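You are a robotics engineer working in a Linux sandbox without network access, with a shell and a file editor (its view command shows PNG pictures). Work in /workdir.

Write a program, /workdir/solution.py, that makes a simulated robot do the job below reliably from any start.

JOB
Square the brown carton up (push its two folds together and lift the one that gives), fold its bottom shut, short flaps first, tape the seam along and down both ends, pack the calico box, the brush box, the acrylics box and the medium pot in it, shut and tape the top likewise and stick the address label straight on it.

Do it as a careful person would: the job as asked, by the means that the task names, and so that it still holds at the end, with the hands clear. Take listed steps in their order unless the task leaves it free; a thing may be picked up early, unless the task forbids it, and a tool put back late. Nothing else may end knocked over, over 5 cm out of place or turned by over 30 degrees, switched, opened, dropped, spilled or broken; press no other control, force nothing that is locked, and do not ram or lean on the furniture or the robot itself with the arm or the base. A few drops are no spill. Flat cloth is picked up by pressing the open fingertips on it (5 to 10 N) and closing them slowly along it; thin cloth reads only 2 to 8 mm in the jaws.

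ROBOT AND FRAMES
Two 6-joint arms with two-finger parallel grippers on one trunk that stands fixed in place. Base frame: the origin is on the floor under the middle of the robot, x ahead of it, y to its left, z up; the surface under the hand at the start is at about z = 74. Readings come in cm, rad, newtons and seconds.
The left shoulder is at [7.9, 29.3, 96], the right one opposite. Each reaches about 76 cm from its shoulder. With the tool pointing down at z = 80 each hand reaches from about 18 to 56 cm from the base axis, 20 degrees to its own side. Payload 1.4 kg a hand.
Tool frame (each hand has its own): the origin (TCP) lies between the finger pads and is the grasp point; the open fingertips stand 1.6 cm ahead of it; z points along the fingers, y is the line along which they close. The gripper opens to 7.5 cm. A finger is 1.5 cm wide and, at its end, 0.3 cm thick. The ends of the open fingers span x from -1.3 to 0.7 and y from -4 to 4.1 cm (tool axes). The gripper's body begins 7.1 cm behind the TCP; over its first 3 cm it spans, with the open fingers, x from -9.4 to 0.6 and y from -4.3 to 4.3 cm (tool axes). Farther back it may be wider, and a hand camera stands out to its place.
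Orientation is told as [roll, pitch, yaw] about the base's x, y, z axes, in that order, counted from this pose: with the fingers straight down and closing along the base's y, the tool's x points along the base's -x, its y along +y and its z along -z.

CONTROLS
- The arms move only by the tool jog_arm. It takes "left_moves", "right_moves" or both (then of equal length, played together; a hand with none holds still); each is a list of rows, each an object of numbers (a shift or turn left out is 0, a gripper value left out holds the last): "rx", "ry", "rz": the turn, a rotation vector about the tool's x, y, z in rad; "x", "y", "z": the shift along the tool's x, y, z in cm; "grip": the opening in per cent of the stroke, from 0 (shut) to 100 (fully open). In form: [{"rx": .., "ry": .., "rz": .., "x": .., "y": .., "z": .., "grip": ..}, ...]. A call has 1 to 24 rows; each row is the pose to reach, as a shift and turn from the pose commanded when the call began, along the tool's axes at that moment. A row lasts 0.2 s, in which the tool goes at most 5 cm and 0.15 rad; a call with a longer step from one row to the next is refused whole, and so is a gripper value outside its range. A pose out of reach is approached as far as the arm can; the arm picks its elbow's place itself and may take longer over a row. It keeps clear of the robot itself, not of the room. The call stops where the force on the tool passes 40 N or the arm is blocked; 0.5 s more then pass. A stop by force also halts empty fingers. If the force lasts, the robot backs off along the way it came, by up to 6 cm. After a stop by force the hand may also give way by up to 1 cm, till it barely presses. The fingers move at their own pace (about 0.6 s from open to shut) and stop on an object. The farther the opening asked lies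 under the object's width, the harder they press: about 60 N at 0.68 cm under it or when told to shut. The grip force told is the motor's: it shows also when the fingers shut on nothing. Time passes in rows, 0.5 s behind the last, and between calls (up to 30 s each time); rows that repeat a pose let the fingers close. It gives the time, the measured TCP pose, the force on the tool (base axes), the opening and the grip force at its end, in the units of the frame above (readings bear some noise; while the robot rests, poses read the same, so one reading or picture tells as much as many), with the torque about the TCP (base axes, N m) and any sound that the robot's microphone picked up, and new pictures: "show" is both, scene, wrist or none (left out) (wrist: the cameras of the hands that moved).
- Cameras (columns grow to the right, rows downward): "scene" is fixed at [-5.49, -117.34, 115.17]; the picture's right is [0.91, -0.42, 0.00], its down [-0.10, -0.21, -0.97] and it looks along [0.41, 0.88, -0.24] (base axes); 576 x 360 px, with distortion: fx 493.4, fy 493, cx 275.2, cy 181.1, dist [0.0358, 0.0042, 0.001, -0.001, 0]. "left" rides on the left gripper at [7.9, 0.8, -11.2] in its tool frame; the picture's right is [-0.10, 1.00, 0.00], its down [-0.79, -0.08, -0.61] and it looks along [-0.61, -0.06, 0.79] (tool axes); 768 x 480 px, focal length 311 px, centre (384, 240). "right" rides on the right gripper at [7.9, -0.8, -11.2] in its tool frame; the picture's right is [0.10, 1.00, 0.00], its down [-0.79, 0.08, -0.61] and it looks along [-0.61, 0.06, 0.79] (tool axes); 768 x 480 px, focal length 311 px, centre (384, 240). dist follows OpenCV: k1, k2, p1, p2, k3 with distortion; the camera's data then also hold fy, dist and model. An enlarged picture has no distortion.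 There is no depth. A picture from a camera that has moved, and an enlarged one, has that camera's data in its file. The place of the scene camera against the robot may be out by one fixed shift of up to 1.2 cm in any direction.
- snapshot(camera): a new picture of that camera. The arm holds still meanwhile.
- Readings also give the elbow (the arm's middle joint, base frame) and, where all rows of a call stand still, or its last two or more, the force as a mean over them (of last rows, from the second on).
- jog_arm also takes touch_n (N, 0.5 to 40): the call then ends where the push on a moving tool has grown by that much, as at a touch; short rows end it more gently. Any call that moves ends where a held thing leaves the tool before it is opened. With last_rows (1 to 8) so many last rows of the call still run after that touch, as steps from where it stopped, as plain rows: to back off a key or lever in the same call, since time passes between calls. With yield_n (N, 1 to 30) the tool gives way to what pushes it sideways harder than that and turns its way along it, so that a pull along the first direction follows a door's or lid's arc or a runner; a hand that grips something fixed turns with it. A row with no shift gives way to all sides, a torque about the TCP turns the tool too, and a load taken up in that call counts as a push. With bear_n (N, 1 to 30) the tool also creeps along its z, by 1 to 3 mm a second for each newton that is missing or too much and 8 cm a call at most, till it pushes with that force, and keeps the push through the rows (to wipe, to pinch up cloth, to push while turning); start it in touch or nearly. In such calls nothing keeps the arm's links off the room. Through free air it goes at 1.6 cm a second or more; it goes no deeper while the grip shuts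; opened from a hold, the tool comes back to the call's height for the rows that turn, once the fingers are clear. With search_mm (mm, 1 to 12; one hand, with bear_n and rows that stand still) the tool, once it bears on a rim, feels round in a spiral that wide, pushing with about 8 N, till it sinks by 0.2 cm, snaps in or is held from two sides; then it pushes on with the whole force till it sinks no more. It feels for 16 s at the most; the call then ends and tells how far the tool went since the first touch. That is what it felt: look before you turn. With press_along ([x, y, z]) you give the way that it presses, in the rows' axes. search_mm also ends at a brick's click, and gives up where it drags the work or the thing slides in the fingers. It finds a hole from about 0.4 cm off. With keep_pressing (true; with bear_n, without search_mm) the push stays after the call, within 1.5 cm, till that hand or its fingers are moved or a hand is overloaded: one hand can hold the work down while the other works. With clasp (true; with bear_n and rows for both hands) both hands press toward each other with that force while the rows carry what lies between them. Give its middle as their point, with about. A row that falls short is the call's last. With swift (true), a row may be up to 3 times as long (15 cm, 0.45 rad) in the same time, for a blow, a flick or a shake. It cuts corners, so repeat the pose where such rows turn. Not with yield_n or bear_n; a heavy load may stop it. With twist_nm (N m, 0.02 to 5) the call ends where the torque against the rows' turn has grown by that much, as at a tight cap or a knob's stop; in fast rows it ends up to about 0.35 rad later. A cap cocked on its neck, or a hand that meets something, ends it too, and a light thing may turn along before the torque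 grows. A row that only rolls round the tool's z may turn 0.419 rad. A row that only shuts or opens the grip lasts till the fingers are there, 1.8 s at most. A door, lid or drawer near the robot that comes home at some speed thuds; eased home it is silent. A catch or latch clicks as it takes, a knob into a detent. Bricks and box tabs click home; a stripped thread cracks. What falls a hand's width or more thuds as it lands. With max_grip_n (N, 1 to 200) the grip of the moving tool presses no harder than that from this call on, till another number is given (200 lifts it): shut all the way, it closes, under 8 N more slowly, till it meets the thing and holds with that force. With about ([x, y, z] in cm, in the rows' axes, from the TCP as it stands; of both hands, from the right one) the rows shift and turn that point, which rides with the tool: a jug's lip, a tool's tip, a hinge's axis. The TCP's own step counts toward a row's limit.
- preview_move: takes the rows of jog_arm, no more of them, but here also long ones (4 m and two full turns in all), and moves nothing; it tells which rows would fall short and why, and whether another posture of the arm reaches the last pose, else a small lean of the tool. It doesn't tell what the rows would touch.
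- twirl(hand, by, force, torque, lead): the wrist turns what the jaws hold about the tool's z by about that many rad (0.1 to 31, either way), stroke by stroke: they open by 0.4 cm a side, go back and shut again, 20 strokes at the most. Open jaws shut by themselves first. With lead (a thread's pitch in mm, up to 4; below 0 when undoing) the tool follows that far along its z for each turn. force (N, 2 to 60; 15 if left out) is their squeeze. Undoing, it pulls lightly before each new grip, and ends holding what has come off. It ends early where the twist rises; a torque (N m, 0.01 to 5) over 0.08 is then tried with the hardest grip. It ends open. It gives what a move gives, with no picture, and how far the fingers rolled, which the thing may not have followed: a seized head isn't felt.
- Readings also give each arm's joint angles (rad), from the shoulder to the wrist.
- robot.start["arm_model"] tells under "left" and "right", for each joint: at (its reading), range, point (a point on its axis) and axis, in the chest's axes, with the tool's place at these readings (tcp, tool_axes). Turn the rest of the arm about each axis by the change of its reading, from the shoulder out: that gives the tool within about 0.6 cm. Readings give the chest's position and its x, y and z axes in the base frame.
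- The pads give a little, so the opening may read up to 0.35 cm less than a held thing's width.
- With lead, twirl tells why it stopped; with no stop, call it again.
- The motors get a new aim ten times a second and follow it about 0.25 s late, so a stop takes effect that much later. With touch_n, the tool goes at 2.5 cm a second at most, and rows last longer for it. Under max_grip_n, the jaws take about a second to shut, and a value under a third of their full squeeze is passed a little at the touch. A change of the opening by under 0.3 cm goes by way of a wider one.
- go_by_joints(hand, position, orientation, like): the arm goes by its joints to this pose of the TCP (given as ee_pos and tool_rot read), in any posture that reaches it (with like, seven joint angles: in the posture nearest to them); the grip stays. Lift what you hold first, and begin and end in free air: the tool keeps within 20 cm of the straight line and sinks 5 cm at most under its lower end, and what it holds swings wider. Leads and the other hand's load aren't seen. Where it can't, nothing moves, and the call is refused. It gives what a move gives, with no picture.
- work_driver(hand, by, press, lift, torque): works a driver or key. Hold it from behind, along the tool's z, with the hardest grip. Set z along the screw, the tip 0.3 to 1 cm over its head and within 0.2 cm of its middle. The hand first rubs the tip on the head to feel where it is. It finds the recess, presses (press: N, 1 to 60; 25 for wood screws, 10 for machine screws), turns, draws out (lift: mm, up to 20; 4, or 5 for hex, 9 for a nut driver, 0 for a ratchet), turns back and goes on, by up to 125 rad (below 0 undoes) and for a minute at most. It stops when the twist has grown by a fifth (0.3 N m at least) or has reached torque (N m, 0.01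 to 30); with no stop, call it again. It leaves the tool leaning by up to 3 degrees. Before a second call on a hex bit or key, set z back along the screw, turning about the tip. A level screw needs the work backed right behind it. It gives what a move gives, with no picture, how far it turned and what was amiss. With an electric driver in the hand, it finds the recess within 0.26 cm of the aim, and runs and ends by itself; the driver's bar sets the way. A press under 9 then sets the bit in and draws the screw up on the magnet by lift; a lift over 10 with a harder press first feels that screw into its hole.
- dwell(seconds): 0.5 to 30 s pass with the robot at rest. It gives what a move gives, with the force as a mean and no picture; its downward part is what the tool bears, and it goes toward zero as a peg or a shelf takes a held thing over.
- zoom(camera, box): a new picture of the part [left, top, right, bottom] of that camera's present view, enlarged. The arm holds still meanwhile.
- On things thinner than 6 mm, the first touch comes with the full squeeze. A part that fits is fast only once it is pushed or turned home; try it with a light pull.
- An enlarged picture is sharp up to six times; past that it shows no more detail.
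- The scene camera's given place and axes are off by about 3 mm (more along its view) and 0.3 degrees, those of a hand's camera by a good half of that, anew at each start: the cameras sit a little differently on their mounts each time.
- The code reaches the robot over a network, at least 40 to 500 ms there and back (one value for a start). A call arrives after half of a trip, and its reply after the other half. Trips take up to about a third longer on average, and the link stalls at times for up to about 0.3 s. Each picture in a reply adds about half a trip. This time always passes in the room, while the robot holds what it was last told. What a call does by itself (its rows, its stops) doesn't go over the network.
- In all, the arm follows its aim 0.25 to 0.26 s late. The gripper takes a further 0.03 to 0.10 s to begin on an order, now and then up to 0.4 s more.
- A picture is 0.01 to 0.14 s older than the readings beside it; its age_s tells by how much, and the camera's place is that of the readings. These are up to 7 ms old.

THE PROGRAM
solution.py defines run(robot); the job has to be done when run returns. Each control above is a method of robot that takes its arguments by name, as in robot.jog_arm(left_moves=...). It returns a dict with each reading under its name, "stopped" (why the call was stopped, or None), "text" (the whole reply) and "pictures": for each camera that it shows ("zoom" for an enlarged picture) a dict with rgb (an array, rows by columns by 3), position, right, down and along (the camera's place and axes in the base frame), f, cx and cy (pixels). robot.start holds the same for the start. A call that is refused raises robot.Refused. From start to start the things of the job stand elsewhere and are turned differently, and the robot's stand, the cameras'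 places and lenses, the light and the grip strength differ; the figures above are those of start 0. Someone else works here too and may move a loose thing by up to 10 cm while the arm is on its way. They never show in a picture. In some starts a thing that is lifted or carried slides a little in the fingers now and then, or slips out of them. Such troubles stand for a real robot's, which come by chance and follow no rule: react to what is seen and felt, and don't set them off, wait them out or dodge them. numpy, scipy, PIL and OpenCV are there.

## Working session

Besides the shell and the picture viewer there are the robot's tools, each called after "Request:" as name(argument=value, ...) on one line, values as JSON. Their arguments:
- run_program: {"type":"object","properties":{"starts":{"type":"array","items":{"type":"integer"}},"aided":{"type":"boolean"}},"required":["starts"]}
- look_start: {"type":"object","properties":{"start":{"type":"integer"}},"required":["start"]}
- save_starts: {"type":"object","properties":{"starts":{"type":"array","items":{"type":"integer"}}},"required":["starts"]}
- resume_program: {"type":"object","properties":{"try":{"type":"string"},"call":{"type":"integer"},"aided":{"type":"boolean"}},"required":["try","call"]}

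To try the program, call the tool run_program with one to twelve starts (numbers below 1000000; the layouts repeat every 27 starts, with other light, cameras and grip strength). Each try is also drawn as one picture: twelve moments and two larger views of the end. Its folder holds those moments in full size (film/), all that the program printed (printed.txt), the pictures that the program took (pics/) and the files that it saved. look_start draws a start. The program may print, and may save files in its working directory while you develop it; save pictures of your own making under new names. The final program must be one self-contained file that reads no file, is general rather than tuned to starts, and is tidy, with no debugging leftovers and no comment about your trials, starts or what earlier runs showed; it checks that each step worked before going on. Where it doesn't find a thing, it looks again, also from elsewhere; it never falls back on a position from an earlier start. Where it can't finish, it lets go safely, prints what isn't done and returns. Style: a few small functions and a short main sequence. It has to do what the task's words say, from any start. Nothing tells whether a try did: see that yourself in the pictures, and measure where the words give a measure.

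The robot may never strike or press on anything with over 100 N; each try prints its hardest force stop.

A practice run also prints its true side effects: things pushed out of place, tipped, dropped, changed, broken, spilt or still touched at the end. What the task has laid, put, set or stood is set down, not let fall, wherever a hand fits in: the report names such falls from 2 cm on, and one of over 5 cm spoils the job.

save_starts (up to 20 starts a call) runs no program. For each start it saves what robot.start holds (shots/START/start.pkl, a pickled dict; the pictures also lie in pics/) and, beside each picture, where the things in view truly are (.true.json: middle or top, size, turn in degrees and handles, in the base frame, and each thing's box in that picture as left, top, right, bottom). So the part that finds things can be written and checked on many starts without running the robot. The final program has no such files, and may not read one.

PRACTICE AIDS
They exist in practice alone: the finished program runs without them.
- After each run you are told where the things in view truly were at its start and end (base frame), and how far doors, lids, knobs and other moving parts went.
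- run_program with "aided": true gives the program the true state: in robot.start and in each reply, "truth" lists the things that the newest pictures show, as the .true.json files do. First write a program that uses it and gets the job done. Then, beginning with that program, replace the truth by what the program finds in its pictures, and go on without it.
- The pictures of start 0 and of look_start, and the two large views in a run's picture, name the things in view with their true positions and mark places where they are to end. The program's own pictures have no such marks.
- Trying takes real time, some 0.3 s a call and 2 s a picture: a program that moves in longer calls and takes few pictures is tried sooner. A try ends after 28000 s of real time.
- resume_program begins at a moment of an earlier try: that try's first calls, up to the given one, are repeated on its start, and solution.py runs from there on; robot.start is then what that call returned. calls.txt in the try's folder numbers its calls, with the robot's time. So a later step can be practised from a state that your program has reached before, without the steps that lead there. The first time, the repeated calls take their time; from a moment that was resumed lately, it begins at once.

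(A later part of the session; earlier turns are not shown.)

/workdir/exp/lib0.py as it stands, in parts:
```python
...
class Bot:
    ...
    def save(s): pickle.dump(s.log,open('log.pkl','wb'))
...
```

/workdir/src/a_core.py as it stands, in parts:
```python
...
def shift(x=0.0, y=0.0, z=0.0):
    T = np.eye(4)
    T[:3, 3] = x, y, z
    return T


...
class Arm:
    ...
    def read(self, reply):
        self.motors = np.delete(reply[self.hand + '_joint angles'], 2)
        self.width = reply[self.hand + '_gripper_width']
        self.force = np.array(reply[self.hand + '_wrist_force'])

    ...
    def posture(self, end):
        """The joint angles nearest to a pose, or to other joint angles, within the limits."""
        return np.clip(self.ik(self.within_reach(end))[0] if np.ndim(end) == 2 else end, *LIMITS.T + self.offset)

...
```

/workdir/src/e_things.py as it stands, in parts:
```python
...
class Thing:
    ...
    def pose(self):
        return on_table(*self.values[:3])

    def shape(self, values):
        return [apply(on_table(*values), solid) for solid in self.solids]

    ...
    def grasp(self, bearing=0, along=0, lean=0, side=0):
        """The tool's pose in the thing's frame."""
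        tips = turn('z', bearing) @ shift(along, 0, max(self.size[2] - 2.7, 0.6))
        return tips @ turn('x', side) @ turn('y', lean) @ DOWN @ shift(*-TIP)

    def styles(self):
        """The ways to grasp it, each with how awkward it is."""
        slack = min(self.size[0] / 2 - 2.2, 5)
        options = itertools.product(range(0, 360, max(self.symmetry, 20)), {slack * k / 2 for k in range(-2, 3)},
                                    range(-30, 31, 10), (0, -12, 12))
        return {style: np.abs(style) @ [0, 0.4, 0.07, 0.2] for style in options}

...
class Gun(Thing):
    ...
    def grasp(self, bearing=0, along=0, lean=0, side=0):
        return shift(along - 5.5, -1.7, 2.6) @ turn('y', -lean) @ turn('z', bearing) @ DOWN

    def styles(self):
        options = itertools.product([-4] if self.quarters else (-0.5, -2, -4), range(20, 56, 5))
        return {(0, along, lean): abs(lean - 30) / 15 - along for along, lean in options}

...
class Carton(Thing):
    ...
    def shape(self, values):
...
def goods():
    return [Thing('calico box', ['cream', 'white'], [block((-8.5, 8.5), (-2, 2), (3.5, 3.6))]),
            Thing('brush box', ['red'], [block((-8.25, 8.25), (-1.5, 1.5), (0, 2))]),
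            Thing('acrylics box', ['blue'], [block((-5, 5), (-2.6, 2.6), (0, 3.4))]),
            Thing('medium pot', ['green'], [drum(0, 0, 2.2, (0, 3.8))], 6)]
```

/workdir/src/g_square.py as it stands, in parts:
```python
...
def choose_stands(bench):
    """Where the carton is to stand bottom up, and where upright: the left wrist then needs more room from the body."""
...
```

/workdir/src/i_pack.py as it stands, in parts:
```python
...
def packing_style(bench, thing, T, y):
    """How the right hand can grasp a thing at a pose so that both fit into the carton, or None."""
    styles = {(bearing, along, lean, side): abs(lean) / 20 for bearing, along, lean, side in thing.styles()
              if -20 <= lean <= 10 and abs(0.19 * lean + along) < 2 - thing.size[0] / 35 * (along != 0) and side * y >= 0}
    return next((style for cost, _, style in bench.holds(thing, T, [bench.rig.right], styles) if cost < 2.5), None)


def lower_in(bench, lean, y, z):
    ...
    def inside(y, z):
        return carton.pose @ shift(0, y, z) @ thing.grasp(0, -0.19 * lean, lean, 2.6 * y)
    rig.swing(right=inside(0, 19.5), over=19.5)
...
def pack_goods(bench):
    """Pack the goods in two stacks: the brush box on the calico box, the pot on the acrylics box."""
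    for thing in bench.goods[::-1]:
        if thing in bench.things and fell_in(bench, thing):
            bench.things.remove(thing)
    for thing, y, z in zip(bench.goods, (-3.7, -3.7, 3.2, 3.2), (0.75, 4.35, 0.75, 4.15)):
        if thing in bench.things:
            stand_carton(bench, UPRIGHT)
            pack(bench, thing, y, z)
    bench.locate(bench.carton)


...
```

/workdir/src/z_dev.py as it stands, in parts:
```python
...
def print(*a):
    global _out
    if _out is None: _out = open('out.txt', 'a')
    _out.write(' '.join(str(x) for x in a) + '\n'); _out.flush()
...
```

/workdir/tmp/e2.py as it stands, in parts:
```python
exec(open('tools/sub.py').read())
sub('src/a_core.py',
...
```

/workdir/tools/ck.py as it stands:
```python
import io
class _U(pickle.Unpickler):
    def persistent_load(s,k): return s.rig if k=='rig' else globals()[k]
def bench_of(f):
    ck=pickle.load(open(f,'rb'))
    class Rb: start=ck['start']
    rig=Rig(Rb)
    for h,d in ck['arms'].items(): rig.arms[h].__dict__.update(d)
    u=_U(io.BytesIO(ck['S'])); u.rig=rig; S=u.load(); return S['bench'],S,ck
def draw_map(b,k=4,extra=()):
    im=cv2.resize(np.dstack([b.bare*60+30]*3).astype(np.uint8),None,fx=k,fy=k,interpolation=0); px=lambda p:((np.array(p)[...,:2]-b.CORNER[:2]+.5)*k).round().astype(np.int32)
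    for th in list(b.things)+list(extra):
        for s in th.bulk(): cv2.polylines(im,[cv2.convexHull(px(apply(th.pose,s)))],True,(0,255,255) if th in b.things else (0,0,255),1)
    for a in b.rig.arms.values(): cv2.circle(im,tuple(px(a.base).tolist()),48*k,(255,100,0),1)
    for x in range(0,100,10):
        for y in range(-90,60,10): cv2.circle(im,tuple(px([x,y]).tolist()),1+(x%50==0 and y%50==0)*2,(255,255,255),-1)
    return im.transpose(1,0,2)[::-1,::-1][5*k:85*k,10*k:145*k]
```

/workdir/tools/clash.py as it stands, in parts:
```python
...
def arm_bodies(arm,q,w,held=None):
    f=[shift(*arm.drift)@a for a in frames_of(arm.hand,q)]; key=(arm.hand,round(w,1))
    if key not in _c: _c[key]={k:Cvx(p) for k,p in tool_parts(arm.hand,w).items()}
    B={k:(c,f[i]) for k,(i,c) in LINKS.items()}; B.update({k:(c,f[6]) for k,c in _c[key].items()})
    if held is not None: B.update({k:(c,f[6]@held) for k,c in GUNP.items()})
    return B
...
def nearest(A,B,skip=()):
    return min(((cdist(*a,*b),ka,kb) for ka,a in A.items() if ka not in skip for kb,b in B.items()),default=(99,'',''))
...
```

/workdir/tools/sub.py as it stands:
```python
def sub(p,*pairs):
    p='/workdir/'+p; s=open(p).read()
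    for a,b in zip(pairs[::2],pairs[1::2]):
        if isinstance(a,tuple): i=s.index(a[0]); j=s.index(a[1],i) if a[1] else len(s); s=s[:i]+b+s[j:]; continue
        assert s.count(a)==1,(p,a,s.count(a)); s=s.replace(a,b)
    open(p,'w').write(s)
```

```bash
cd /workdir && diff -r bak/src_122 src | head -150; cat tools/t_inside.py; cat go dryall final
```

```text
diff -r bak/src_122/f_bench.py src/f_bench.py
24,25c24,31
<         """Where the carton is to stand; its low top needs more room from the robot's body than its bottom."""
<         return self.site + 2 * toward(self.site[2], 0) * (self.carton.stance > BOTTOM_UP)
---
>         return self.stands[self.carton.stance > BOTTOM_UP]
> 
>     def is_bare(self, points):
>         columns, rows = np.clip((points[:, :2] - self.CORNER[:2]).round(), 0, [99, 149]).astype(int).T
>         return self.bare[rows, columns]
> 
>     def bears(self, place):
>         return self.is_bare(place[:2] + lattice((-4, 0, 4), (-4, 0, 4))).any()
46c52
<         thing.hunch, expected = thing.values, thing.pose
---
>         thing.hunch = last = thing.values
48c54,55
<             target, views = np.r_[thing.hunch[:2], TABLE + 0.7 * thing.bulk()[0][:, 2].max()], []
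---
>             x, y, *_ = thing.hunch if self.bears(thing.hunch) else last
>             target, views = np.array([x, y, TABLE + 0.7 * thing.bulk()[0][:, 2].max()]), []
55,56c62,65
<                 if any(thing.find(views[skipped:], reach, *forms) for skipped in range(len(views) - looks + 1)):
<                     return thing.pose if close(expected, thing.pose, 13, 181) else self.locate(thing, *forms)
---
>                 for skipped in range(len(views) - looks + 1):
>                     if thing.find(views[skipped:], reach, *forms) and self.bears(thing.values):
>                         return thing.pose if np.hypot(*(thing.values - last)[:2]) < 13 else self.locate(thing, *forms)
>                     thing.values = last
71,72c80
<             columns, rows = np.clip((points - self.CORNER)[:, :2].round(), 0, [99, 149]).astype(int).T
<             if self.bare[rows, columns].all() and all(other.distance(points) > margin for other in others):
---
>             if self.is_bare(points).all() and all(other.distance(points) > margin for other in others):
diff -r bak/src_122/g_square.py src/g_square.py
18a19,27
> def choose_stands(bench):
>     """Where the carton is to stand bottom up, and where upright: the left wrist then needs more room from the body."""
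>     first, upright = next(bench.places(space((-6, 16), (-7, 12)), (45.7, -15, -42), [0], [bench.label]), None), Carton()
>     require(first is not None, 'there is no room to stand the carton')
>     upright.values = np.r_[first + 2 * toward(first[2], 0), 90, np.zeros(4), UPRIGHT]
>     lack = max(5.9 - bench.rig.left.body_room(astride(upright, LEFT, 78)), 0)
>     return first, upright.values[:3] + [lack, 0, 0]
> 
> 
26,27c35,36
<     bench.site = next(bench.places(space((-6, 16), (-7, 12)), (45.7, -15, -42), [0], [bench.label]), None)
<     require(bench.mat is not None and bench.site is not None, 'there is no room to work')
---
>     require(bench.mat is not None, 'there is no room to square the carton up')
>     bench.stands = choose_stands(bench)
diff -r bak/src_122/i_pack.py src/i_pack.py
24d23
<     let_go(rig, arm, 1)
25a25
>     let_go(rig, arm, 1)
exec(open('tools/env.py').read()); exec(open('tools/ck.py').read())
for f in('body','clash'): exec(open(f'/workdir/tools/{f}.py').read())
b,S,ck=bench_of('runs/118_start133/ck_over.pkl'); a=b.rig.right; c=b.carton; b.stands=choose_stands(b)
c.values[:3]=b.stand; c.values[3:8]=90,0,0,0,0
E={f'c{i}':(Cvx(s),np.eye(4)) for i,s in enumerate(c.shape(c.values)) if i%3==1}
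for k,y,tilt in ((0,-3.7,-9.6),(0,-3.5,-6),(0,-3.2,-4),(0,-3,-2),(0,3.7,9.6),(2,3.2,8.3),(2,3.4,12),(2,-3,-2)):
    th=b.goods[k]; o=f'{th.name[:4]} {y} {tilt}'
    for lean in (-20,-10,0,10):
        T=c.pose@shift(0,y,.55)@th.grasp(0,-.19*lean,lean,tilt); B=arm_bodies(a,a.posture(T),th.size[1]+1,None)
        o+=f' | {lean} '+' '.join(f'{k[0]}{nearest({k:B[k]},E)[0]:.1f}' for k in('j5','body','finA','finB'))
    print(o)
#!/bin/bash
# usage: ./go upto [checkpoint [nodry]]
cd /workdir; echo "def experiment(rig,S): steps(rig,S,'$1')" > exp/go.py; shift; ./mk exp/go.py "$@"
#!/bin/bash
# ./dryall starts... : dry runs, two at a time, worst value per kind of message
cd /workdir; mkdir -p tmp/d; rm -f tmp/d/*
printf '%s\n' "$@" | xargs -P2 -I{} sh -c 'python3 tools/dry.py {} > tmp/d/{}.txt 2>&1'
python3 - <<'P'
import glob,re,collections
D=collections.defaultdict(dict)
for f in sorted(glob.glob('/workdir/tmp/d/*.txt'),key=lambda f:int(f.split('/')[-1][:-4])):
    s=f.split('/')[-1][:-4]
    for l in open(f):
        l=l.strip()
        if l.startswith(('##','style','end ','strip','tape ','label ','inhand','tip ')): continue
        m=re.match(r'lean (\w+):\d+ (\w+) ([\d.]+)cm (\d+)deg',l)
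        if m: k=f'lean {m[1]} {m[2]}'; D[k][s]=min(D[k].get(s,(0,'')),(-int(m[4]),'' if m[3]=='0.0' else m[3]+'cm')); continue
        m=re.match(r'([\w>]+) \d+ (.*)',l)
        if not m or l.startswith('at'): print(s,l); continue
        for p in m[2].split('; '):
            w=p.split()
            if w[0]=='limit': k,v=f'{m[1]} limit {w[1]} {w[2]}',(-float(w[3]),'')
            else: k,v=f"{m[1].replace('>travel>swing','>T').replace('persevere>','')} {w[0]}",(float(w[1]),w[2])
            D[k][s]=min(D[k].get(s,(9,'')),v)
for k,d in D.items():
    o=sorted(d.items(),key=lambda t:t[1]); print(k,f'n={len(d)}:',', '.join(f'{s}: {v[0]} {v[1]}' for s,v in o[:3]))
P
#!/usr/bin/env python3
# build the clean solution.py from src
import glob,re,ast,sys
src=''.join(open(f).read() for f in sorted(glob.glob('/workdir/src/[a-y]_*.py')))
DEV=re.compile(r"(say|shot|keep|checkpoint|note_mishap)\(|print\('|\w+\.info = ")
out=[]
for line in src.split('\n'):
    body=line.lstrip(); indent=line[:len(line)-len(body)]
    parts=body.split('; ')
    if any(DEV.match(p) for p in parts):
        parts=[p for p in parts if not DEV.match(p)]
        if not parts: continue
        assert len(parts)==1,line
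        line=indent+parts[0]
    out.append(line.replace(" or G.get('dry')",''))
text=open('/workdir/src/header.txt').read()+'\n'.join(out)
ast.parse(text); assert not re.search(r'\bG[\[.]|_v\(|\b(say|shot|keep|checkpoint|inhand)\(',text)
open(sys.argv[1] if sys.argv[1:] else '/workdir/solution.py','w').write(text)
print(len(out),'lines; longest',max(map(len,out)),'; over 120:',sum(len(l)>120 for l in out))
```

```bash
cd /workdir && cat > tools/t_inside.py <<'E'
exec(open('tools/env.py').read()); exec(open('tools/ck.py').read())
for f in('body','clash'): exec(open(f'/workdir/tools/{f}.py').read())
b,S,ck=bench_of('runs/118_start133/ck_over.pkl'); a=b.rig.right; c=b.carton; b.stands=choose_stands(b)
c.values[:3]=b.stand; c.values[3:8]=90,0,0,0,0
E={f'c{i}':(Cvx(s),np.eye(4)) for i,s in enumerate(c.shape(c.values))}
for k,y,z,tilt in ((0,-3.7,.55,-9.6),(0,-3.5,.55,-6),(0,-3.4,.55,-4),(1,-3.7,4.15,-9.6),(1,-3.5,4.15,-6),(2,3.2,.55,8.3),(2,3.2,.55,11.3),(2,3.4,.55,12),(3,3.2,3.95,8.3),(3,3.2,3.95,11.3)):
    th=b.goods[k]; o=f'{th.name[:4]} {y} {tilt}'
    for lean in (-20,-10,0,10):
        T=c.pose@shift(0,y,z)@th.grasp(0,-.19*lean,lean,tilt); B=arm_bodies(a,a.posture(T),th.size[1]+1,None)
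        o+=f' | {lean} '+' '.join(f'{k[0]}{nearest({k:B[k]},E)[0]:.1f}' for k in('j5','body','finA','finB'))
    print(o)
print([ (g.name,g.size) for g in b.goods])
E
python3 tools/t_inside.py; grep -h '^style' runs/11[0-9]_*/printed.txt runs/12[01]_*/printed.txt | awk '{print $2,$3,$4,$5,$6}' | sed 's/\[//;s/\]//' | awk '{print $1,$4}' | sort | uniq -c | head -30; sed -n 1,110p src/e_things.py
```

```text
cali -3.7 -9.6 | -20 j-0.2 b0.8 f1.5 f0.5 | -10 j-0.3 b0.9 f1.7 f0.5 | 0 j-0.4 b0.9 f2.1 f0.6 | 10 j-1.0 b0.6 f2.6 f0.3
cali -3.5 -6 | -20 j0.9 b0.4 f1.5 f0.2 | -10 j0.6 b0.5 f1.7 f0.2 | 0 j-0.1 b0.5 f2.1 f0.3 | 10 j-1.2 b0.4 f2.6 f0.1
cali -3.4 -4 | -20 j1.5 b0.3 f1.5 f0.0 | -10 j1.3 b0.3 f1.7 f0.0 | 0 j0.0 b0.3 f2.1 f0.1 | 10 j-1.1 b0.2 f2.6 f-0.1
brus -3.7 -9.6 | -20 j3.1 b0.8 f1.5 f0.9 | -10 j2.4 b0.9 f1.7 f1.0 | 0 j1.3 b0.9 f2.1 f1.1 | 10 j-0.0 b0.6 f2.6 f0.8
brus -3.5 -6 | -20 j3.8 b0.4 f1.5 f0.7 | -10 j3.2 b0.5 f1.7 f0.7 | 0 j2.2 b0.5 f2.1 f0.7 | 10 j0.2 b0.4 f2.6 f0.6
acry 3.2 8.3 | -20 j1.3 b1.1 f0.2 f1.5 | -10 j0.9 b1.2 f0.3 f1.7 | 0 j-0.1 b1.2 f0.3 f2.1 | 10 j-1.3 b1.0 f0.1 f2.6
acry 3.2 11.3 | -20 j1.8 b1.5 f0.6 f1.5 | -10 j1.3 b1.6 f0.7 f1.7 | 0 j0.2 b1.7 f0.7 f2.1 | 10 j-0.7 b1.4 f0.4 f2.6
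acry 3.4 12 | -20 j1.9 b1.4 f0.5 f1.5 | -10 j1.4 b1.5 f0.6 f1.7 | 0 j0.2 b1.6 f0.7 f2.1 | 10 j-0.7 b1.2 f0.3 f2.6
medi 3.2 8.3 | -20 j4.3 b1.1 f0.6 f1.5 | -10 j4.3 b1.2 f0.7 f1.7 | 0 j3.6 b1.2 f0.7 f2.1 | 10 j1.8 b1.0 f0.5 f2.6
medi 3.2 11.3 | -20 j4.5 b1.5 f1.0 f1.5 | -10 j4.6 b1.6 f1.1 f1.7 | 0 j3.9 b1.7 f1.2 f2.1 | 10 j2.1 b1.4 f0.8 f2.6
[('calico box', array([17. ,  4. ,  3.6])), ('brush box', array([16.5,  3. ,  2. ])), ('acrylics box', array([10. ,  5.2,  3.4])), ('medium pot', array([4.4 , 4.33, 3.8 ]))]


# ---------------------------------------------------------------- the things of the job

class Thing:
    """A rigid thing on the table: the prisms that show its colours, and its x, y and bearing."""
    weight, grip_force, slack = 1.0, 30, 1.6

    def __init__(self, name, colours, solids, symmetry=180, values=(45, -15, 0)):
        self.name, self.colours, self.solids, self.symmetry = name, colours, solids, symmetry
        self.size = np.r_[np.ptp(solids[0], axis=0)[:2], solids[0][:, 2].max()]
        self.values, self.widths = np.array(values, float), self.size[1:] - 0.1

    @property
    def pose(self):
        return on_table(*self.values[:3])

    def shape(self, values):
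        return [apply(on_table(*values), solid) for solid in self.solids]

    def bulk(self):
        return self.solids

    def foot(self):
        return np.concatenate([lattice(*np.linspace(s.min(0), s.max(0), 7).T[:2], [0]) for s in self.bulk()])

    def distance(self, points):
        local = apply(inv(self.pose), points)
        return min(np.maximum(s.min(0) - 9 * UP - local, local - s.max(0)).max(-1).min() for s in self.bulk())

    def grasp(self, bearing=0, along=0, lean=0, side=0):
        """The tool's pose in the thing's frame."""
        tips = turn('z', bearing) @ shift(along, 0, max(self.size[2] - 2.7, 0.6))
        return tips @ turn('x', side) @ turn('y', lean) @ DOWN @ shift(*-TIP)

    def styles(self):
        """The ways to grasp it, each with how awkward it is."""
        slack = min(self.size[0] / 2 - 2.2, 5)
        options = itertools.product(range(0, 360, max(self.symmetry, 20)), {slack * k / 2 for k in range(-2, 3)},
                                    range(-30, 31, 10), (0, -12, 12))
        return {style: np.abs(style) @ [0, 0.4, 0.07, 0.2] for style in options}

    def slices(self):
        levels = {z for solid in self.solids for z in solid[:, 2]}
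        return [(z, [solid[solid[:, 2] == z] for solid in self.solids if z in solid[:, 2]]) for z in levels]

    def fits(self, views, reach):
        bearings = self.values[2] + wrap(np.arange(0, self.symmetry, 6), self.symmetry)
        colours = self.colours + ['card'] * (reach < 6 and 'cream' in self.colours)   # cream in the hand's shadow
        guesses = self.values, np.array(spot(views, colours, self.slices(), self.values, reach, bearings))
        return [fit(views[-4:], colours, self.shape, guess, np.array([1, 1, 6]), 0.6) for guess in guesses]

    def find(self, views, reach, least=0.6):
        """Search so far round its last place; tells whether it is there."""
        return self.accept(self.fits(views, reach), least)

    def stays(self, view):
        """Whether a close view, which shows only a part of it, still has it in its place."""
        twin = copy.copy(self)
        return twin.find([view], 5, 0.36) and close(self.pose, twin.pose, 2, 12)

    def accept(self, fits, least=0.6):
        self.hunch, support = max(fits, key=lambda found: found[1])
        if support > least:
            self.values = self.hunch
        return support > least


class Gun(Thing):
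    ROLLER = np.array([14.15, -5.05, 2.75])
    weight, grip_force, slack = 4.0, 200, 3.6

    def __init__(self, values=(55, -45, 0), quarters=0):
        """A fall may leave it rolled by some quarter turns about its handle."""
        height, pitch = ((2.9, 0), (6.85, 22), (2.5, 2), (2.9, 7))[quarters]
        self.rest = shift(0, -1.7, height) @ turn('y', -pitch) @ turn('x', -90 * quarters) @ shift(0, 1.7, -2.9)
        handle = block((-15.35, -6.3 if quarters else -3.4), (-2.8, -0.6), (1.1, 4.7))
        roll, roller = drum(3.7, 1.0, 5.3, (0.3, 5.3)), drum(*self.ROLLER[:2], 1.25, (0.3, 5.3))
        shown = ([drum(3.7, 1.0, 3.6, (5.2, 5.4))], [roller, roll], [roll[roll[:, 1] > 0.5]], [roll])[quarters]
        super().__init__('tape gun', ['red', 'tape'][:1 + quarters], [apply(self.rest, part) for part in [handle] + shown],
                         360, values)
        self.quarters, self.widths = quarters, (2.3, 3.6)[quarters % 2]

    def bulk(self):
        return [apply(self.rest, part) for part in (block((-15.35, -3.4), (-2.8, -0.6), (1.1, 4.7)),
                                                    drum(3.7, 1.0, 5.3, (0, 5.8)), block((6, 15.4), (-6.3, -1), (0, 5.4)))]

    def slices(self):
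        return [(solid[:, 2].mean(), [solid]) for solid in self.solids] if self.quarters else super().slices()

    def find(self, views, reach, least=0.6):
        """It takes three views to be sure that it has fallen on another side."""
        if len(views) < 4 and reach > (6 if self.quarters else 12):
            supports = [max(support for _, support in Gun(self.values, k).fits(views, reach)) for k in range(4)]
            quarters = np.argmax(supports) * (max(supports) > 0.4)
            if quarters not in (0, self.quarters) and len(views) < 3:
                return False
            self.__init__(self.values, quarters)
        return super().find(views, reach, least / (1.5 if self.quarters else 1))

    def grasp(self, bearing=0, along=0, lean=0, side=0):
        return shift(along - 5.5, -1.7, 2.6) @ turn('y', -lean) @ turn('z', bearing) @ DOWN

    def styles(self):
        options = itertools.product([-4] if self.quarters else (-0.5, -2, -4), range(20, 56, 5))
        return {(0, along, lean): abs(lean - 30) / 15 - along for along, lean in options}

    @staticmethod
    def swivelled(place, by):
        """Its place after a turn about its heavy end."""
```

```bash
cd /workdir && ls runs | tail -30 | tr '\n' ' '; ls runs/118_start133; cat lg; grep -h 'style' runs/11[0-9]_*/*.txt | head -3; grep -h 'inhand' runs/1[01][0-9]_*/*.txt | sed 's/.*inhand //' | awk '{print $1,$2}' | sort | uniq -c | head -30; sed -n 1,200p src/f_bench.py
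```

```text
115_start121 116_start121 117_start121 118_start132 118_start133 118_start135 118_start136 118_start137 118_start138 118_start142 118_start144 118_start148 118_start151 118_start155 118_start156 119_start133 120_start133 121_start128 122_start166 122_start167 122_start168 122_start169 122_start170 122_start171 122_start172 122_start173 122_start174 122_start175 122_start176 122_start177 calls.txt
ck_back.pkl
ck_bottom.pkl
ck_cal.pkl
ck_end.pkl
ck_fold1.pkl
ck_fold3.pkl
ck_label.pkl
ck_over.pkl
ck_pack.pkl
ck_room.pkl
ck_square.pkl
ck_stand1.pkl
ck_stand3.pkl
ck_top.pkl
film
film.png
log.pkl
out.txt
pics
printed.txt
solution.py
v
#!/bin/bash
# ./lg run_start from to [width]
cd /workdir; python3 - "$@" <<'P'
import sys,re
d,a,b=sys.argv[1].replace(':','_start'),int(sys.argv[2]),int(sys.argv[3]); w=int(sys.argv[4]) if len(sys.argv)>4 else 135; n=0; h=''
for l in open(f'runs/{d}/out.txt'):
    m=re.search(r'\[(\d+)\]',l); n=int(m[1]) if m else n
    if not a<=n<=b: continue
    m=re.match(r'\s+\[\d+\] !! heard: ([a-z, ]*)$',l)
    if m: h+=f' <{m[1]}>'; continue
    print(l.rstrip()[:w]+h); h=''
P
style cal 0.0,5.0,-20.0,-12.0 [41.1  1.7 32.7]
style bru 0.0,0.0,0.0,-12.0 [36.6 -1.4 31.3]
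style acr 0.0,-1.4,0.0,12.0 [33.   7.1  4. ]
      8 acr -10
      5 acr -20
     30 acr 0
      1 acr 10
     12 bru -10
     32 bru 0
     14 cal -10
      6 cal -20
     22 cal 0
      3 cal 10
      1 med -10
     40 med 0
      1 med 10


# ---------------------------------------------------------------- the bench: looking, finding room and carrying

class Bench:
    """The things on the table, and where there is room between them."""
    CORNER = np.array([0, -90, TABLE])

    def __init__(self, rig):
        views = survey(rig)
        self.rig, self.carton, self.gun, self.label, self.goods = rig, Carton(), Gun(), Label(), goods()
        self.things = [self.carton, self.gun, self.label] + self.goods
        for thing in [thing for thing in self.things if not thing.find(views, 50)]:
            self.locate(thing)
        self.gun_place = self.gun.values.copy()
        votes, seen = chart(views, ['table'], shift(*self.CORNER), (100, 150), 1)
        self.bare = np.uint8(votes > 0.3 * seen + 0.2)
        for thing in self.things:
            paint(self.bare, (apply(thing.pose, thing.foot()) - self.CORNER)[:, :2], 1)
        self.bare = cv2.erode(cv2.dilate(cv2.medianBlur(self.bare, 3), np.ones((13, 13))), np.ones((15, 15)))

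    @property
    def stand(self):
        return self.stands[self.carton.stance > BOTTOM_UP]

    def is_bare(self, points):
        columns, rows = np.clip((points[:, :2] - self.CORNER[:2]).round(), 0, [99, 149]).astype(int).T
        return self.bare[rows, columns]

    def bears(self, place):
        return self.is_bare(place[:2] + lattice((-4, 0, 4), (-4, 0, 4))).any()

    def travel(self, left=None, right=None, jaws=(None, None)):
        """Take the hands over all things to poses or postures, and set their jaws on the way."""
        top = max(solid[:, 2].max() for thing in self.things for solid in thing.bulk())
        grips = {hand: np.repeat([arm.width, width], 2)
                 for (hand, arm), width in zip(self.rig.arms.items(), jaws) if width is not None}
        self.rig.swing(left, right, over=top + 2.5, grips=grips, hold=3)

    def visit(self, arm, end, width=7.5):
        """Take one hand somewhere, and the other out of its way."""
        ends = {other.hand: PARK[other.hand] for other in self.rig.free_arms()}
        self.travel(**{**ends, arm.hand: end}, jaws=[width if hand == arm.hand else None for hand in HANDS])

    def look_at(self, arm, *vantage):
        self.visit(arm, arm.vantage(*vantage, obstacles=self.things))
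        self.view = self.rig.look(arm.hand)
        return self.view

    def locate(self, thing, *forms, looks=1, first=None):
        """Look at a thing; where it is not seen, look again from elsewhere, and then at what was most like it."""
        thing.hunch = last = thing.values
        for reaches in ((12, 20, 50), (50, 50)):
            x, y, *_ = thing.hunch if self.bears(thing.hunch) else last
            target, views = np.array([x, y, TABLE + 0.7 * thing.bulk()[0][:, 2].max()]), []
            arms = sorted(self.rig.free_arms(), key=lambda arm: (arm is not first) * np.linalg.norm(arm.base - target))
            for k, reach in enumerate(reaches):
                arm, bearing, back = arms[-(k % 2)], None, k + 2 * (self.rig.right not in arms)
                if k == 1 and np.linalg.norm(arm.base - target) > 78:
                    arm, bearing = arms[0], heading(target - arms[0].base) + 35 * arms[0].side
                views.append(self.look_at(arm, target, (36, 42, 46, 48, 46)[back], (60, 50, 40, 45, 30)[back], bearing))
                for skipped in range(len(views) - looks + 1):
                    if thing.find(views[skipped:], reach, *forms) and self.bears(thing.values):
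                        return thing.pose if np.hypot(*(thing.values - last)[:2]) < 13 else self.locate(thing, *forms)
                    thing.values = last
        raise Unfinished(f'the {thing.name} is not to be found')

    def clearance(self, points, ignored):
        return min(thing.distance(points) for thing in self.others(ignored))

    def others(self, thing):
        return [other for other in self.things if other is not thing]

    def places(self, thing, wish, turns, others, margin=1.5, reach=30):
        """Places on the bare table that keep clear of others, the nearest to the wished one first."""
        steps = np.arange(-reach, reach + 1, 1.5)
        changes, foot = lattice(steps, steps, turns), thing.foot()
        for values in wish + changes[np.argsort(np.linalg.norm(changes * [1, 1, 0.15], axis=1))]:
            points = apply(on_table(*values), foot)
            if self.is_bare(points).all() and all(other.distance(points) > margin for other in others):
                yield values

    def holds(self, thing, T, arms, styles):
        """The arms and styles of grasp that can take a thing at a pose, best first, each with its cost."""
        options = []
        for arm, (style, cost) in itertools.product(arms, styles.items()):
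            tool = T @ thing.grasp(*style)
            if reaches(arm, tool):
                hand = np.r_[arm.outline(tool, thing.size[1] + thing.slack), apply(tool, hull(7.5) - 9 * UP)]
                room = min(self.clearance(hand, thing), self.carton.distance(hand) - 0.8)
                cost += 8 * max(1 - room, 0) + max(6.5 - arm.body_room(tool), 0) + 0.2 * abs(arm.ik(tool)[0][5])
                options.append((cost, arm, style))
        return sorted(options, key=lambda option: option[0])

    def plan(self, thing, places):
        """An arm and a grasp that take a thing to one of the first places, or None."""
        options = self.holds(thing, thing.pose, self.rig.free_arms(), thing.styles())
        options = [(arm, thing.grasp(*style)) for cost, arm, style in options if cost < options[0][0] + 4][:60]
        for place in itertools.islice(places, 400):
            for arm, grasp in options:
                T = on_table(*place) @ grasp
                if reaches(arm, T, 6.5) and self.clearance(arm.outline(T, thing.size[1] + 2), thing) > 1.2:
                    return arm, grasp, place
        return None


def reaches(arm, T, room=4.5):
    farther = shift(*toward(heading(T[:3, 3] - arm.base), 0) + 4 * UP)
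    return (arm.ik(T)[1] > 0.05 and arm.ik(farther @ T)[1] > -0.03
            and all(arm.body_room(T @ shift(z=-back)) > room for back in (0, 9)))


def take(bench, thing, arm, grasp):
    """Grip a thing, watching it on the way down."""
    rig, hand, expected, moved = bench.rig, arm.hand, thing.pose, f'the {thing.name} is no longer where it was'
    width = thing.size[1] + thing.slack
    grasp = shift(z=max(0.5 - apply(grasp, hull(width))[:, 2].min(), 0)) @ grasp
    bench.visit(arm, arm.within_reach(expected @ grasp @ shift(z=-9), 0.2))
    require(thing.find([rig.look(hand)], 4, 0.45) and close(expected, thing.pose, 3, 12), moved)
    rig.move(**{hand: thing.pose @ grasp @ shift(z=-4)}, grips={hand: width}, hold=2)
    rig.settle(hand, tries=2)
    require(thing is bench.gun or thing.stays(rig.look(hand)), moved)
    rig.move(**{hand: thing.pose @ grasp}, speed=5)
    rig.settle(hand, within=0.35, tries=1)
    rig.grip(thing.grip_force, **{hand: 0})
    arm.hold(thing, shift(z=arm.pose[2, 3] - TABLE - grasp[2, 3]) @ grasp)
    arm.check_load()


def lift_off(arm, height):
    """The way that eases a hand's push and raises it."""
    return [(shift(z=z) @ arm.fk(arm.goal), FREE) for z in (0, height)]


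def let_go(rig, arm, slack):
    width = arm.load.size[1] + slack
    arm.hold(None)
    rig.move(**{arm.hand: (arm.fk(arm.goal), FREE)}, grips={arm.hand: [0, 0, width, width]}, hold=4)
    rig.move(**{arm.hand: lift_off(arm, 5)}, hold=0)


def put_down(bench, arm, place):
    """Carry the held thing to a place on the table, as low as the other things allow."""
    rig, thing, T = bench.rig, arm.load, on_table(*place) @ arm.grasp
    for lift in (3, 5.5, 7.5, 10, 14, 20):
        if all(bench.clearance(apply(arm.fk(q), arm.extent()), thing) > 1.6 for q in arm.route(T, lift)[4:-4]):
            break
    rig.swing(**{arm.hand: shift(z=3) @ T}, over=lift)
    rig.move(**{arm.hand: [shift(z=0.8) @ T, shift(z=0.2) @ T, (T, -(0.5 + 0.7 * thing.weight) * UP)]}, speed=8)
    require(place is thing.values or arm.pose[2, 3] < T[2, 3] + 0.9, f'the {thing.name} does not come down')
    let_go(rig, arm, 2)
    thing.values = np.array(place)


def carry(bench, thing, places):
    """Carry a thing to the first of some places that a hand can serve; tells whether there was one."""
    if plan := bench.plan(thing, places):
        arm, grasp, place = plan
        take(bench, thing, arm, grasp)
        put_down(bench, arm, place)
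        bench.locate(thing)
    return bool(plan)


def set_aside(bench, thing, kept):
    """Move a thing out of some spaces, toward the left arm."""
    bench.locate(thing)
    wish = np.r_[thing.values[:2] + 8 * unit(bench.rig.left.base[:2] - thing.values[:2]), thing.values[2]]
    require(carry(bench, thing, bench.places(thing, wish, range(-90, 91, 15), kept + bench.others(thing), 2)),
            f'the {thing.name} cannot be moved out of the way')


def free_hands(bench):
    """Draw the empty hands back and park them, then put down what is held where it came from."""
    rig = bench.rig

    def relax():
        rig.left.relax()
        rig.right.relax()

    def draw_back():
        rig.move(**{arm.hand: [arm.pose] * 4 + [shift(z=1) @ arm.pose @ shift(z=-3)] for arm in rig.free_arms()},
                 grips={arm.hand: arm.width + 1.2 for arm in rig.free_arms()}, speed=6)

    def park():
        bench.travel(**{arm.hand: PARK[arm.hand] for arm in rig.free_arms()})

    def lay_down():
        for arm in rig.arms.values():
            if arm.load:
                put_down(bench, arm, arm.load.values)
    for step in (relax, draw_back, park, lay_down, lay_down, park):
        try:
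            step()
        except Unfinished:
            relax()
```

```bash
cd /workdir && python3 - <<'E'
exec(open('tools/sub.py').read())
sub('src/i_pack.py', '''    styles = {(bearing, along, lean, side): abs(lean) / 20 for bearing, along, lean, side in thing.styles()
              if -20 <= lean <= 10 and abs(0.19 * lean + along) < 2 - thing.size[0] / 35 * (along != 0) and side * y >= 0}
''', '''    styles = {}
    for bearing, along, lean, side in thing.styles():
        off_centre = abs(0.19 * lean + along)
        if -20 <= lean <= 10 and off_centre < 2 - thing.size[0] / 35 * (along != 0) and side * y >= 0:
            styles[bearing, along, lean, side] = (abs(lean + 8) + max(lean, 0)) / 20 + off_centre / 6
''', '2.6 * y)', '2.6 * y + 3)', '(-3.7, -3.7, 3.2, 3.2)', '(-3.5, -3.5, 3.3, 3.3)')
E
./go end && time ./dryall 144 0 5 168
```

```text
20:45:32
168 Traceback (most recent call last):
168 File "/workdir/tools/dry.py", line 5, in <module>
168 dirs=[os.path.abspath(d if '/' in d else sorted(glob.glob(f'/workdir/runs/*_start{d}/v/*_sv15.pkl'))[-1].split('/v/')[0]) for d in sys.argv[1:] or ['0']]
168 ~~~~~~~~~~~~~~~~~~~~~~~~~~~~~~~~~~~~~~~~~~~~~~~~~~~~~~~~~~~^^^^
168 IndexError: list index out of range
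fold_flaps>roll_right_flap lC n=3: 0: 0.0 body-carton4, 5: 0.0 body-carton4, 144: 0.0 body-carton4
bar_long_flaps>visit>T LR n=3: 144: 1.5 tipB-cam, 0: 1.9 tipA-body, 5: 1.9 tipA-body
close_carton>bar_long_flaps LR n=3: 0: 2.2 tipA-body, 5: 2.2 tipA-body, 144: 2.2 tipA-body
close_carton>bar_long_flaps lC n=3: 0: -0.2 body-carton4, 5: -0.2 body-carton4, 144: -0.2 body-carton4
lean run_tape right n=3: 144: -16 , 0: -13 , 5: -13 
roll_to>roll LR n=3: 0: 3.1 tipA-groller, 5: 3.1 tipA-groller, 144: 3.1 tipA-groller
lean along_seam left n=3: 0: -11 , 5: -11 , 144: -10 
run_tape>along_seam LR n=3: 0: 3.1 tipA-groller, 5: 3.1 tipA-groller, 144: 3.1 tipA-groller
down_near_end>roll rK n=3: 0: 2.0 motor-trunk, 5: 2.0 motor-trunk, 144: 2.0 motor-trunk
lean brace left n=1: 0: -9 
roll_to>roll rK n=3: 0: 1.7 motor-trunk, 5: 1.7 motor-trunk, 144: 1.7 motor-trunk
push_folds>follow lE n=1: 5: 0.2 body-addre1
set_walls blockl n=2: 5: -0.1 F13, 144: 0.3 F13
next_lift>lift_carton lC n=1: 144: -0.9 body-carton4
lean roll_right_flap right n=1: 144: -9 
lean lift_carton right n=1: 144: -9 
brace blockl n=1: 144: -0.1 F20
real	1m31.172s
user	2m22.641s
sys	0m0.726s
```

```bash
cd /workdir && ls runs/122_start166 runs/122_start166/film; python3 -c "
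from PIL import Image
im=Image.open('runs/122_start166/film.png'); print(im.size)"; cat runs/122_start166/printed.txt | cut -c1-250 | tail -30
```

```text
runs/122_start166:
calls.txt
film
film.png
pics
printed.txt
solution.py

runs/122_start166/film:
00_0s.png
01_55s.png
02_102s.png
03_140s.png
04_205s.png
05_292s.png
06_409s.png
07_565s.png
08_778s.png
09_914s.png
10_1072s.png
11_1231s.png
(1280, 1000)
The carton is packed, taped and labelled.
```

View /workdir/runs/122_start166/film.png

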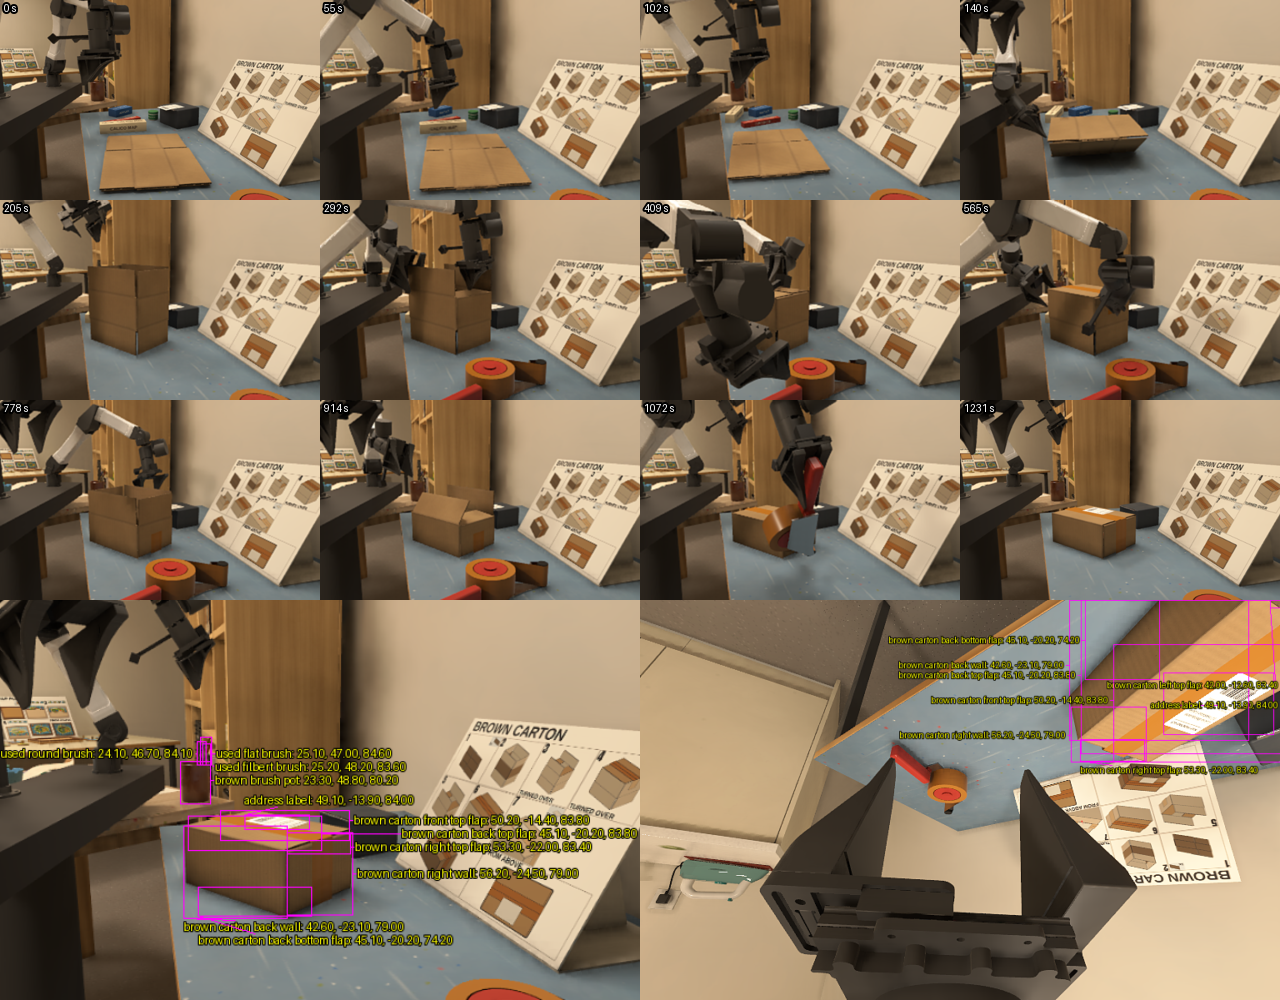

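```bash
cd /workdir && cat > tools/ends.py <<'E'
import sys,glob
from PIL import Image,ImageDraw
run=sys.argv[1]; ds=sorted(glob.glob(f'runs/{run}_start*'))
W,H=400,300
out=Image.new('RGB',(W*4,H*((len(ds)+3)//4)))
for k,d in enumerate(ds):
    im=Image.open(sorted(glob.glob(d+'/film/*'))[-1]); w,h=im.size
    im=im.crop((int(.24*w),int(.44*h),int(.62*w),int(.44*h+.285*w))).resize((W,H),Image.LANCZOS)
    ImageDraw.Draw(im).text((4,4),d.split('start')[1],fill='yellow'); out.paste(im,(k%4*W,k//4*H))
out.save('tmp/ends.png')
E
python3 tools/ends.py 122; ls runs/122_start166/pics | tail -12 | tr '\n' ' '; grep -n "def taped" -A42 src/h_close.py
```

```text
530_left.json 530_left.png 554_right.json 554_right.png 556_right.json 556_right.png 558_right.json 558_right.png 572_right.json 572_right.png 578_right.json 578_right.png 384:def taped(bench):
385-    """Look at the seam and at both ends; tells whether all marks on them are under tape."""
386-    rig, carton = bench.rig, bench.carton
387-    bench.locate(carton)
388-    K, above = carton.mouth, bench.view
389-    far, near = (bench.look_at(arm, apply(K, [x, 0, -3]), distance, 40, carton.values[2] + bearing)
390-                 for arm, x, distance, bearing in ((rig.right, 17, 28, 115), (rig.left, -11, 35, -8)))
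391-    seam = [max(tape_contrast(view, K, x) for view in (above, near, far)) for x in np.linspace(-9.8, 9.4, 12)]
392-    shaded = [tape_contrast(far, K, 11.35, z) for z in (-1.7, -3.2)]
393-    lit = [tape_contrast(near, K, -11.35, z) for z in (-1.7, -3.2, -4.7)]
394-    print('tape',_v(np.array(seam+shaded+lit)*100,0)); far.info = near.info = 'carton', carton.values.copy(), carton.stance, True; keep('end',far); keep('endl',near)
395-    covered = min(seam) > 0.33 and min(lit) > 0.15 and min(shaded) > 0.05 or G.get('dry')
396-    if not covered:
397-        carton.find([above, far, near], 2, carton.forms())   # the low views show how far the flaps have sprung open
398-    return covered
399-
400-
401-def close_carton(bench, stance):
402-    """Stand the carton with an open end up, fold that shut and tape it."""
403-    creased = bench.carton.creased == stance
404-    if creased and taped(bench):
405-        return
406-    stand_carton(bench, stance)
407-    ready_gun(bench)
408-    bench.locate(bench.carton)
409-    stand_carton(bench, stance); checkpoint(f'stand{stance}')
410-    if not creased:
411-        fold_flaps(bench)
412-    bar_long_flaps(bench); checkpoint(f'fold{stance}')
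413-    take_gun(bench)
414-    run_tape(bench)
415-    put_down(bench, bench.rig.right, bench.gun.values)
416-    require(taped(bench), 'the tape does not cover the seam and both ends')
```

View /workdir/tmp/ends.png

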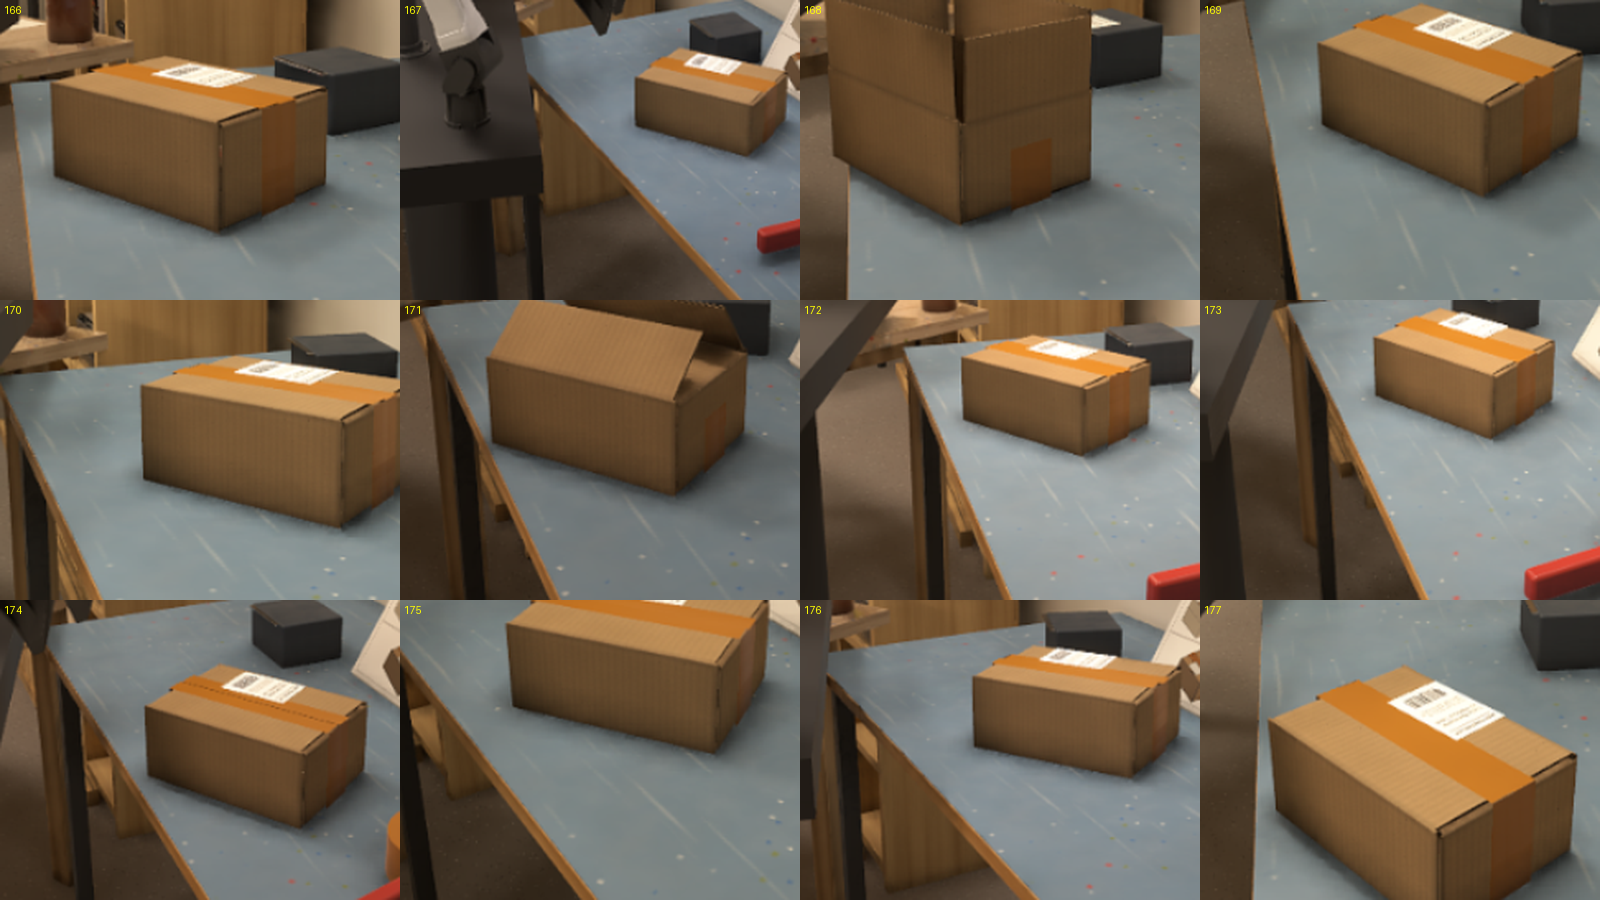

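```bash
cd /workdir && ./final && cp solution.py bak/solution_123.py && cp -r src bak/src_123
```

```text
2035 lines; longest 129 ; over 120: 13
```

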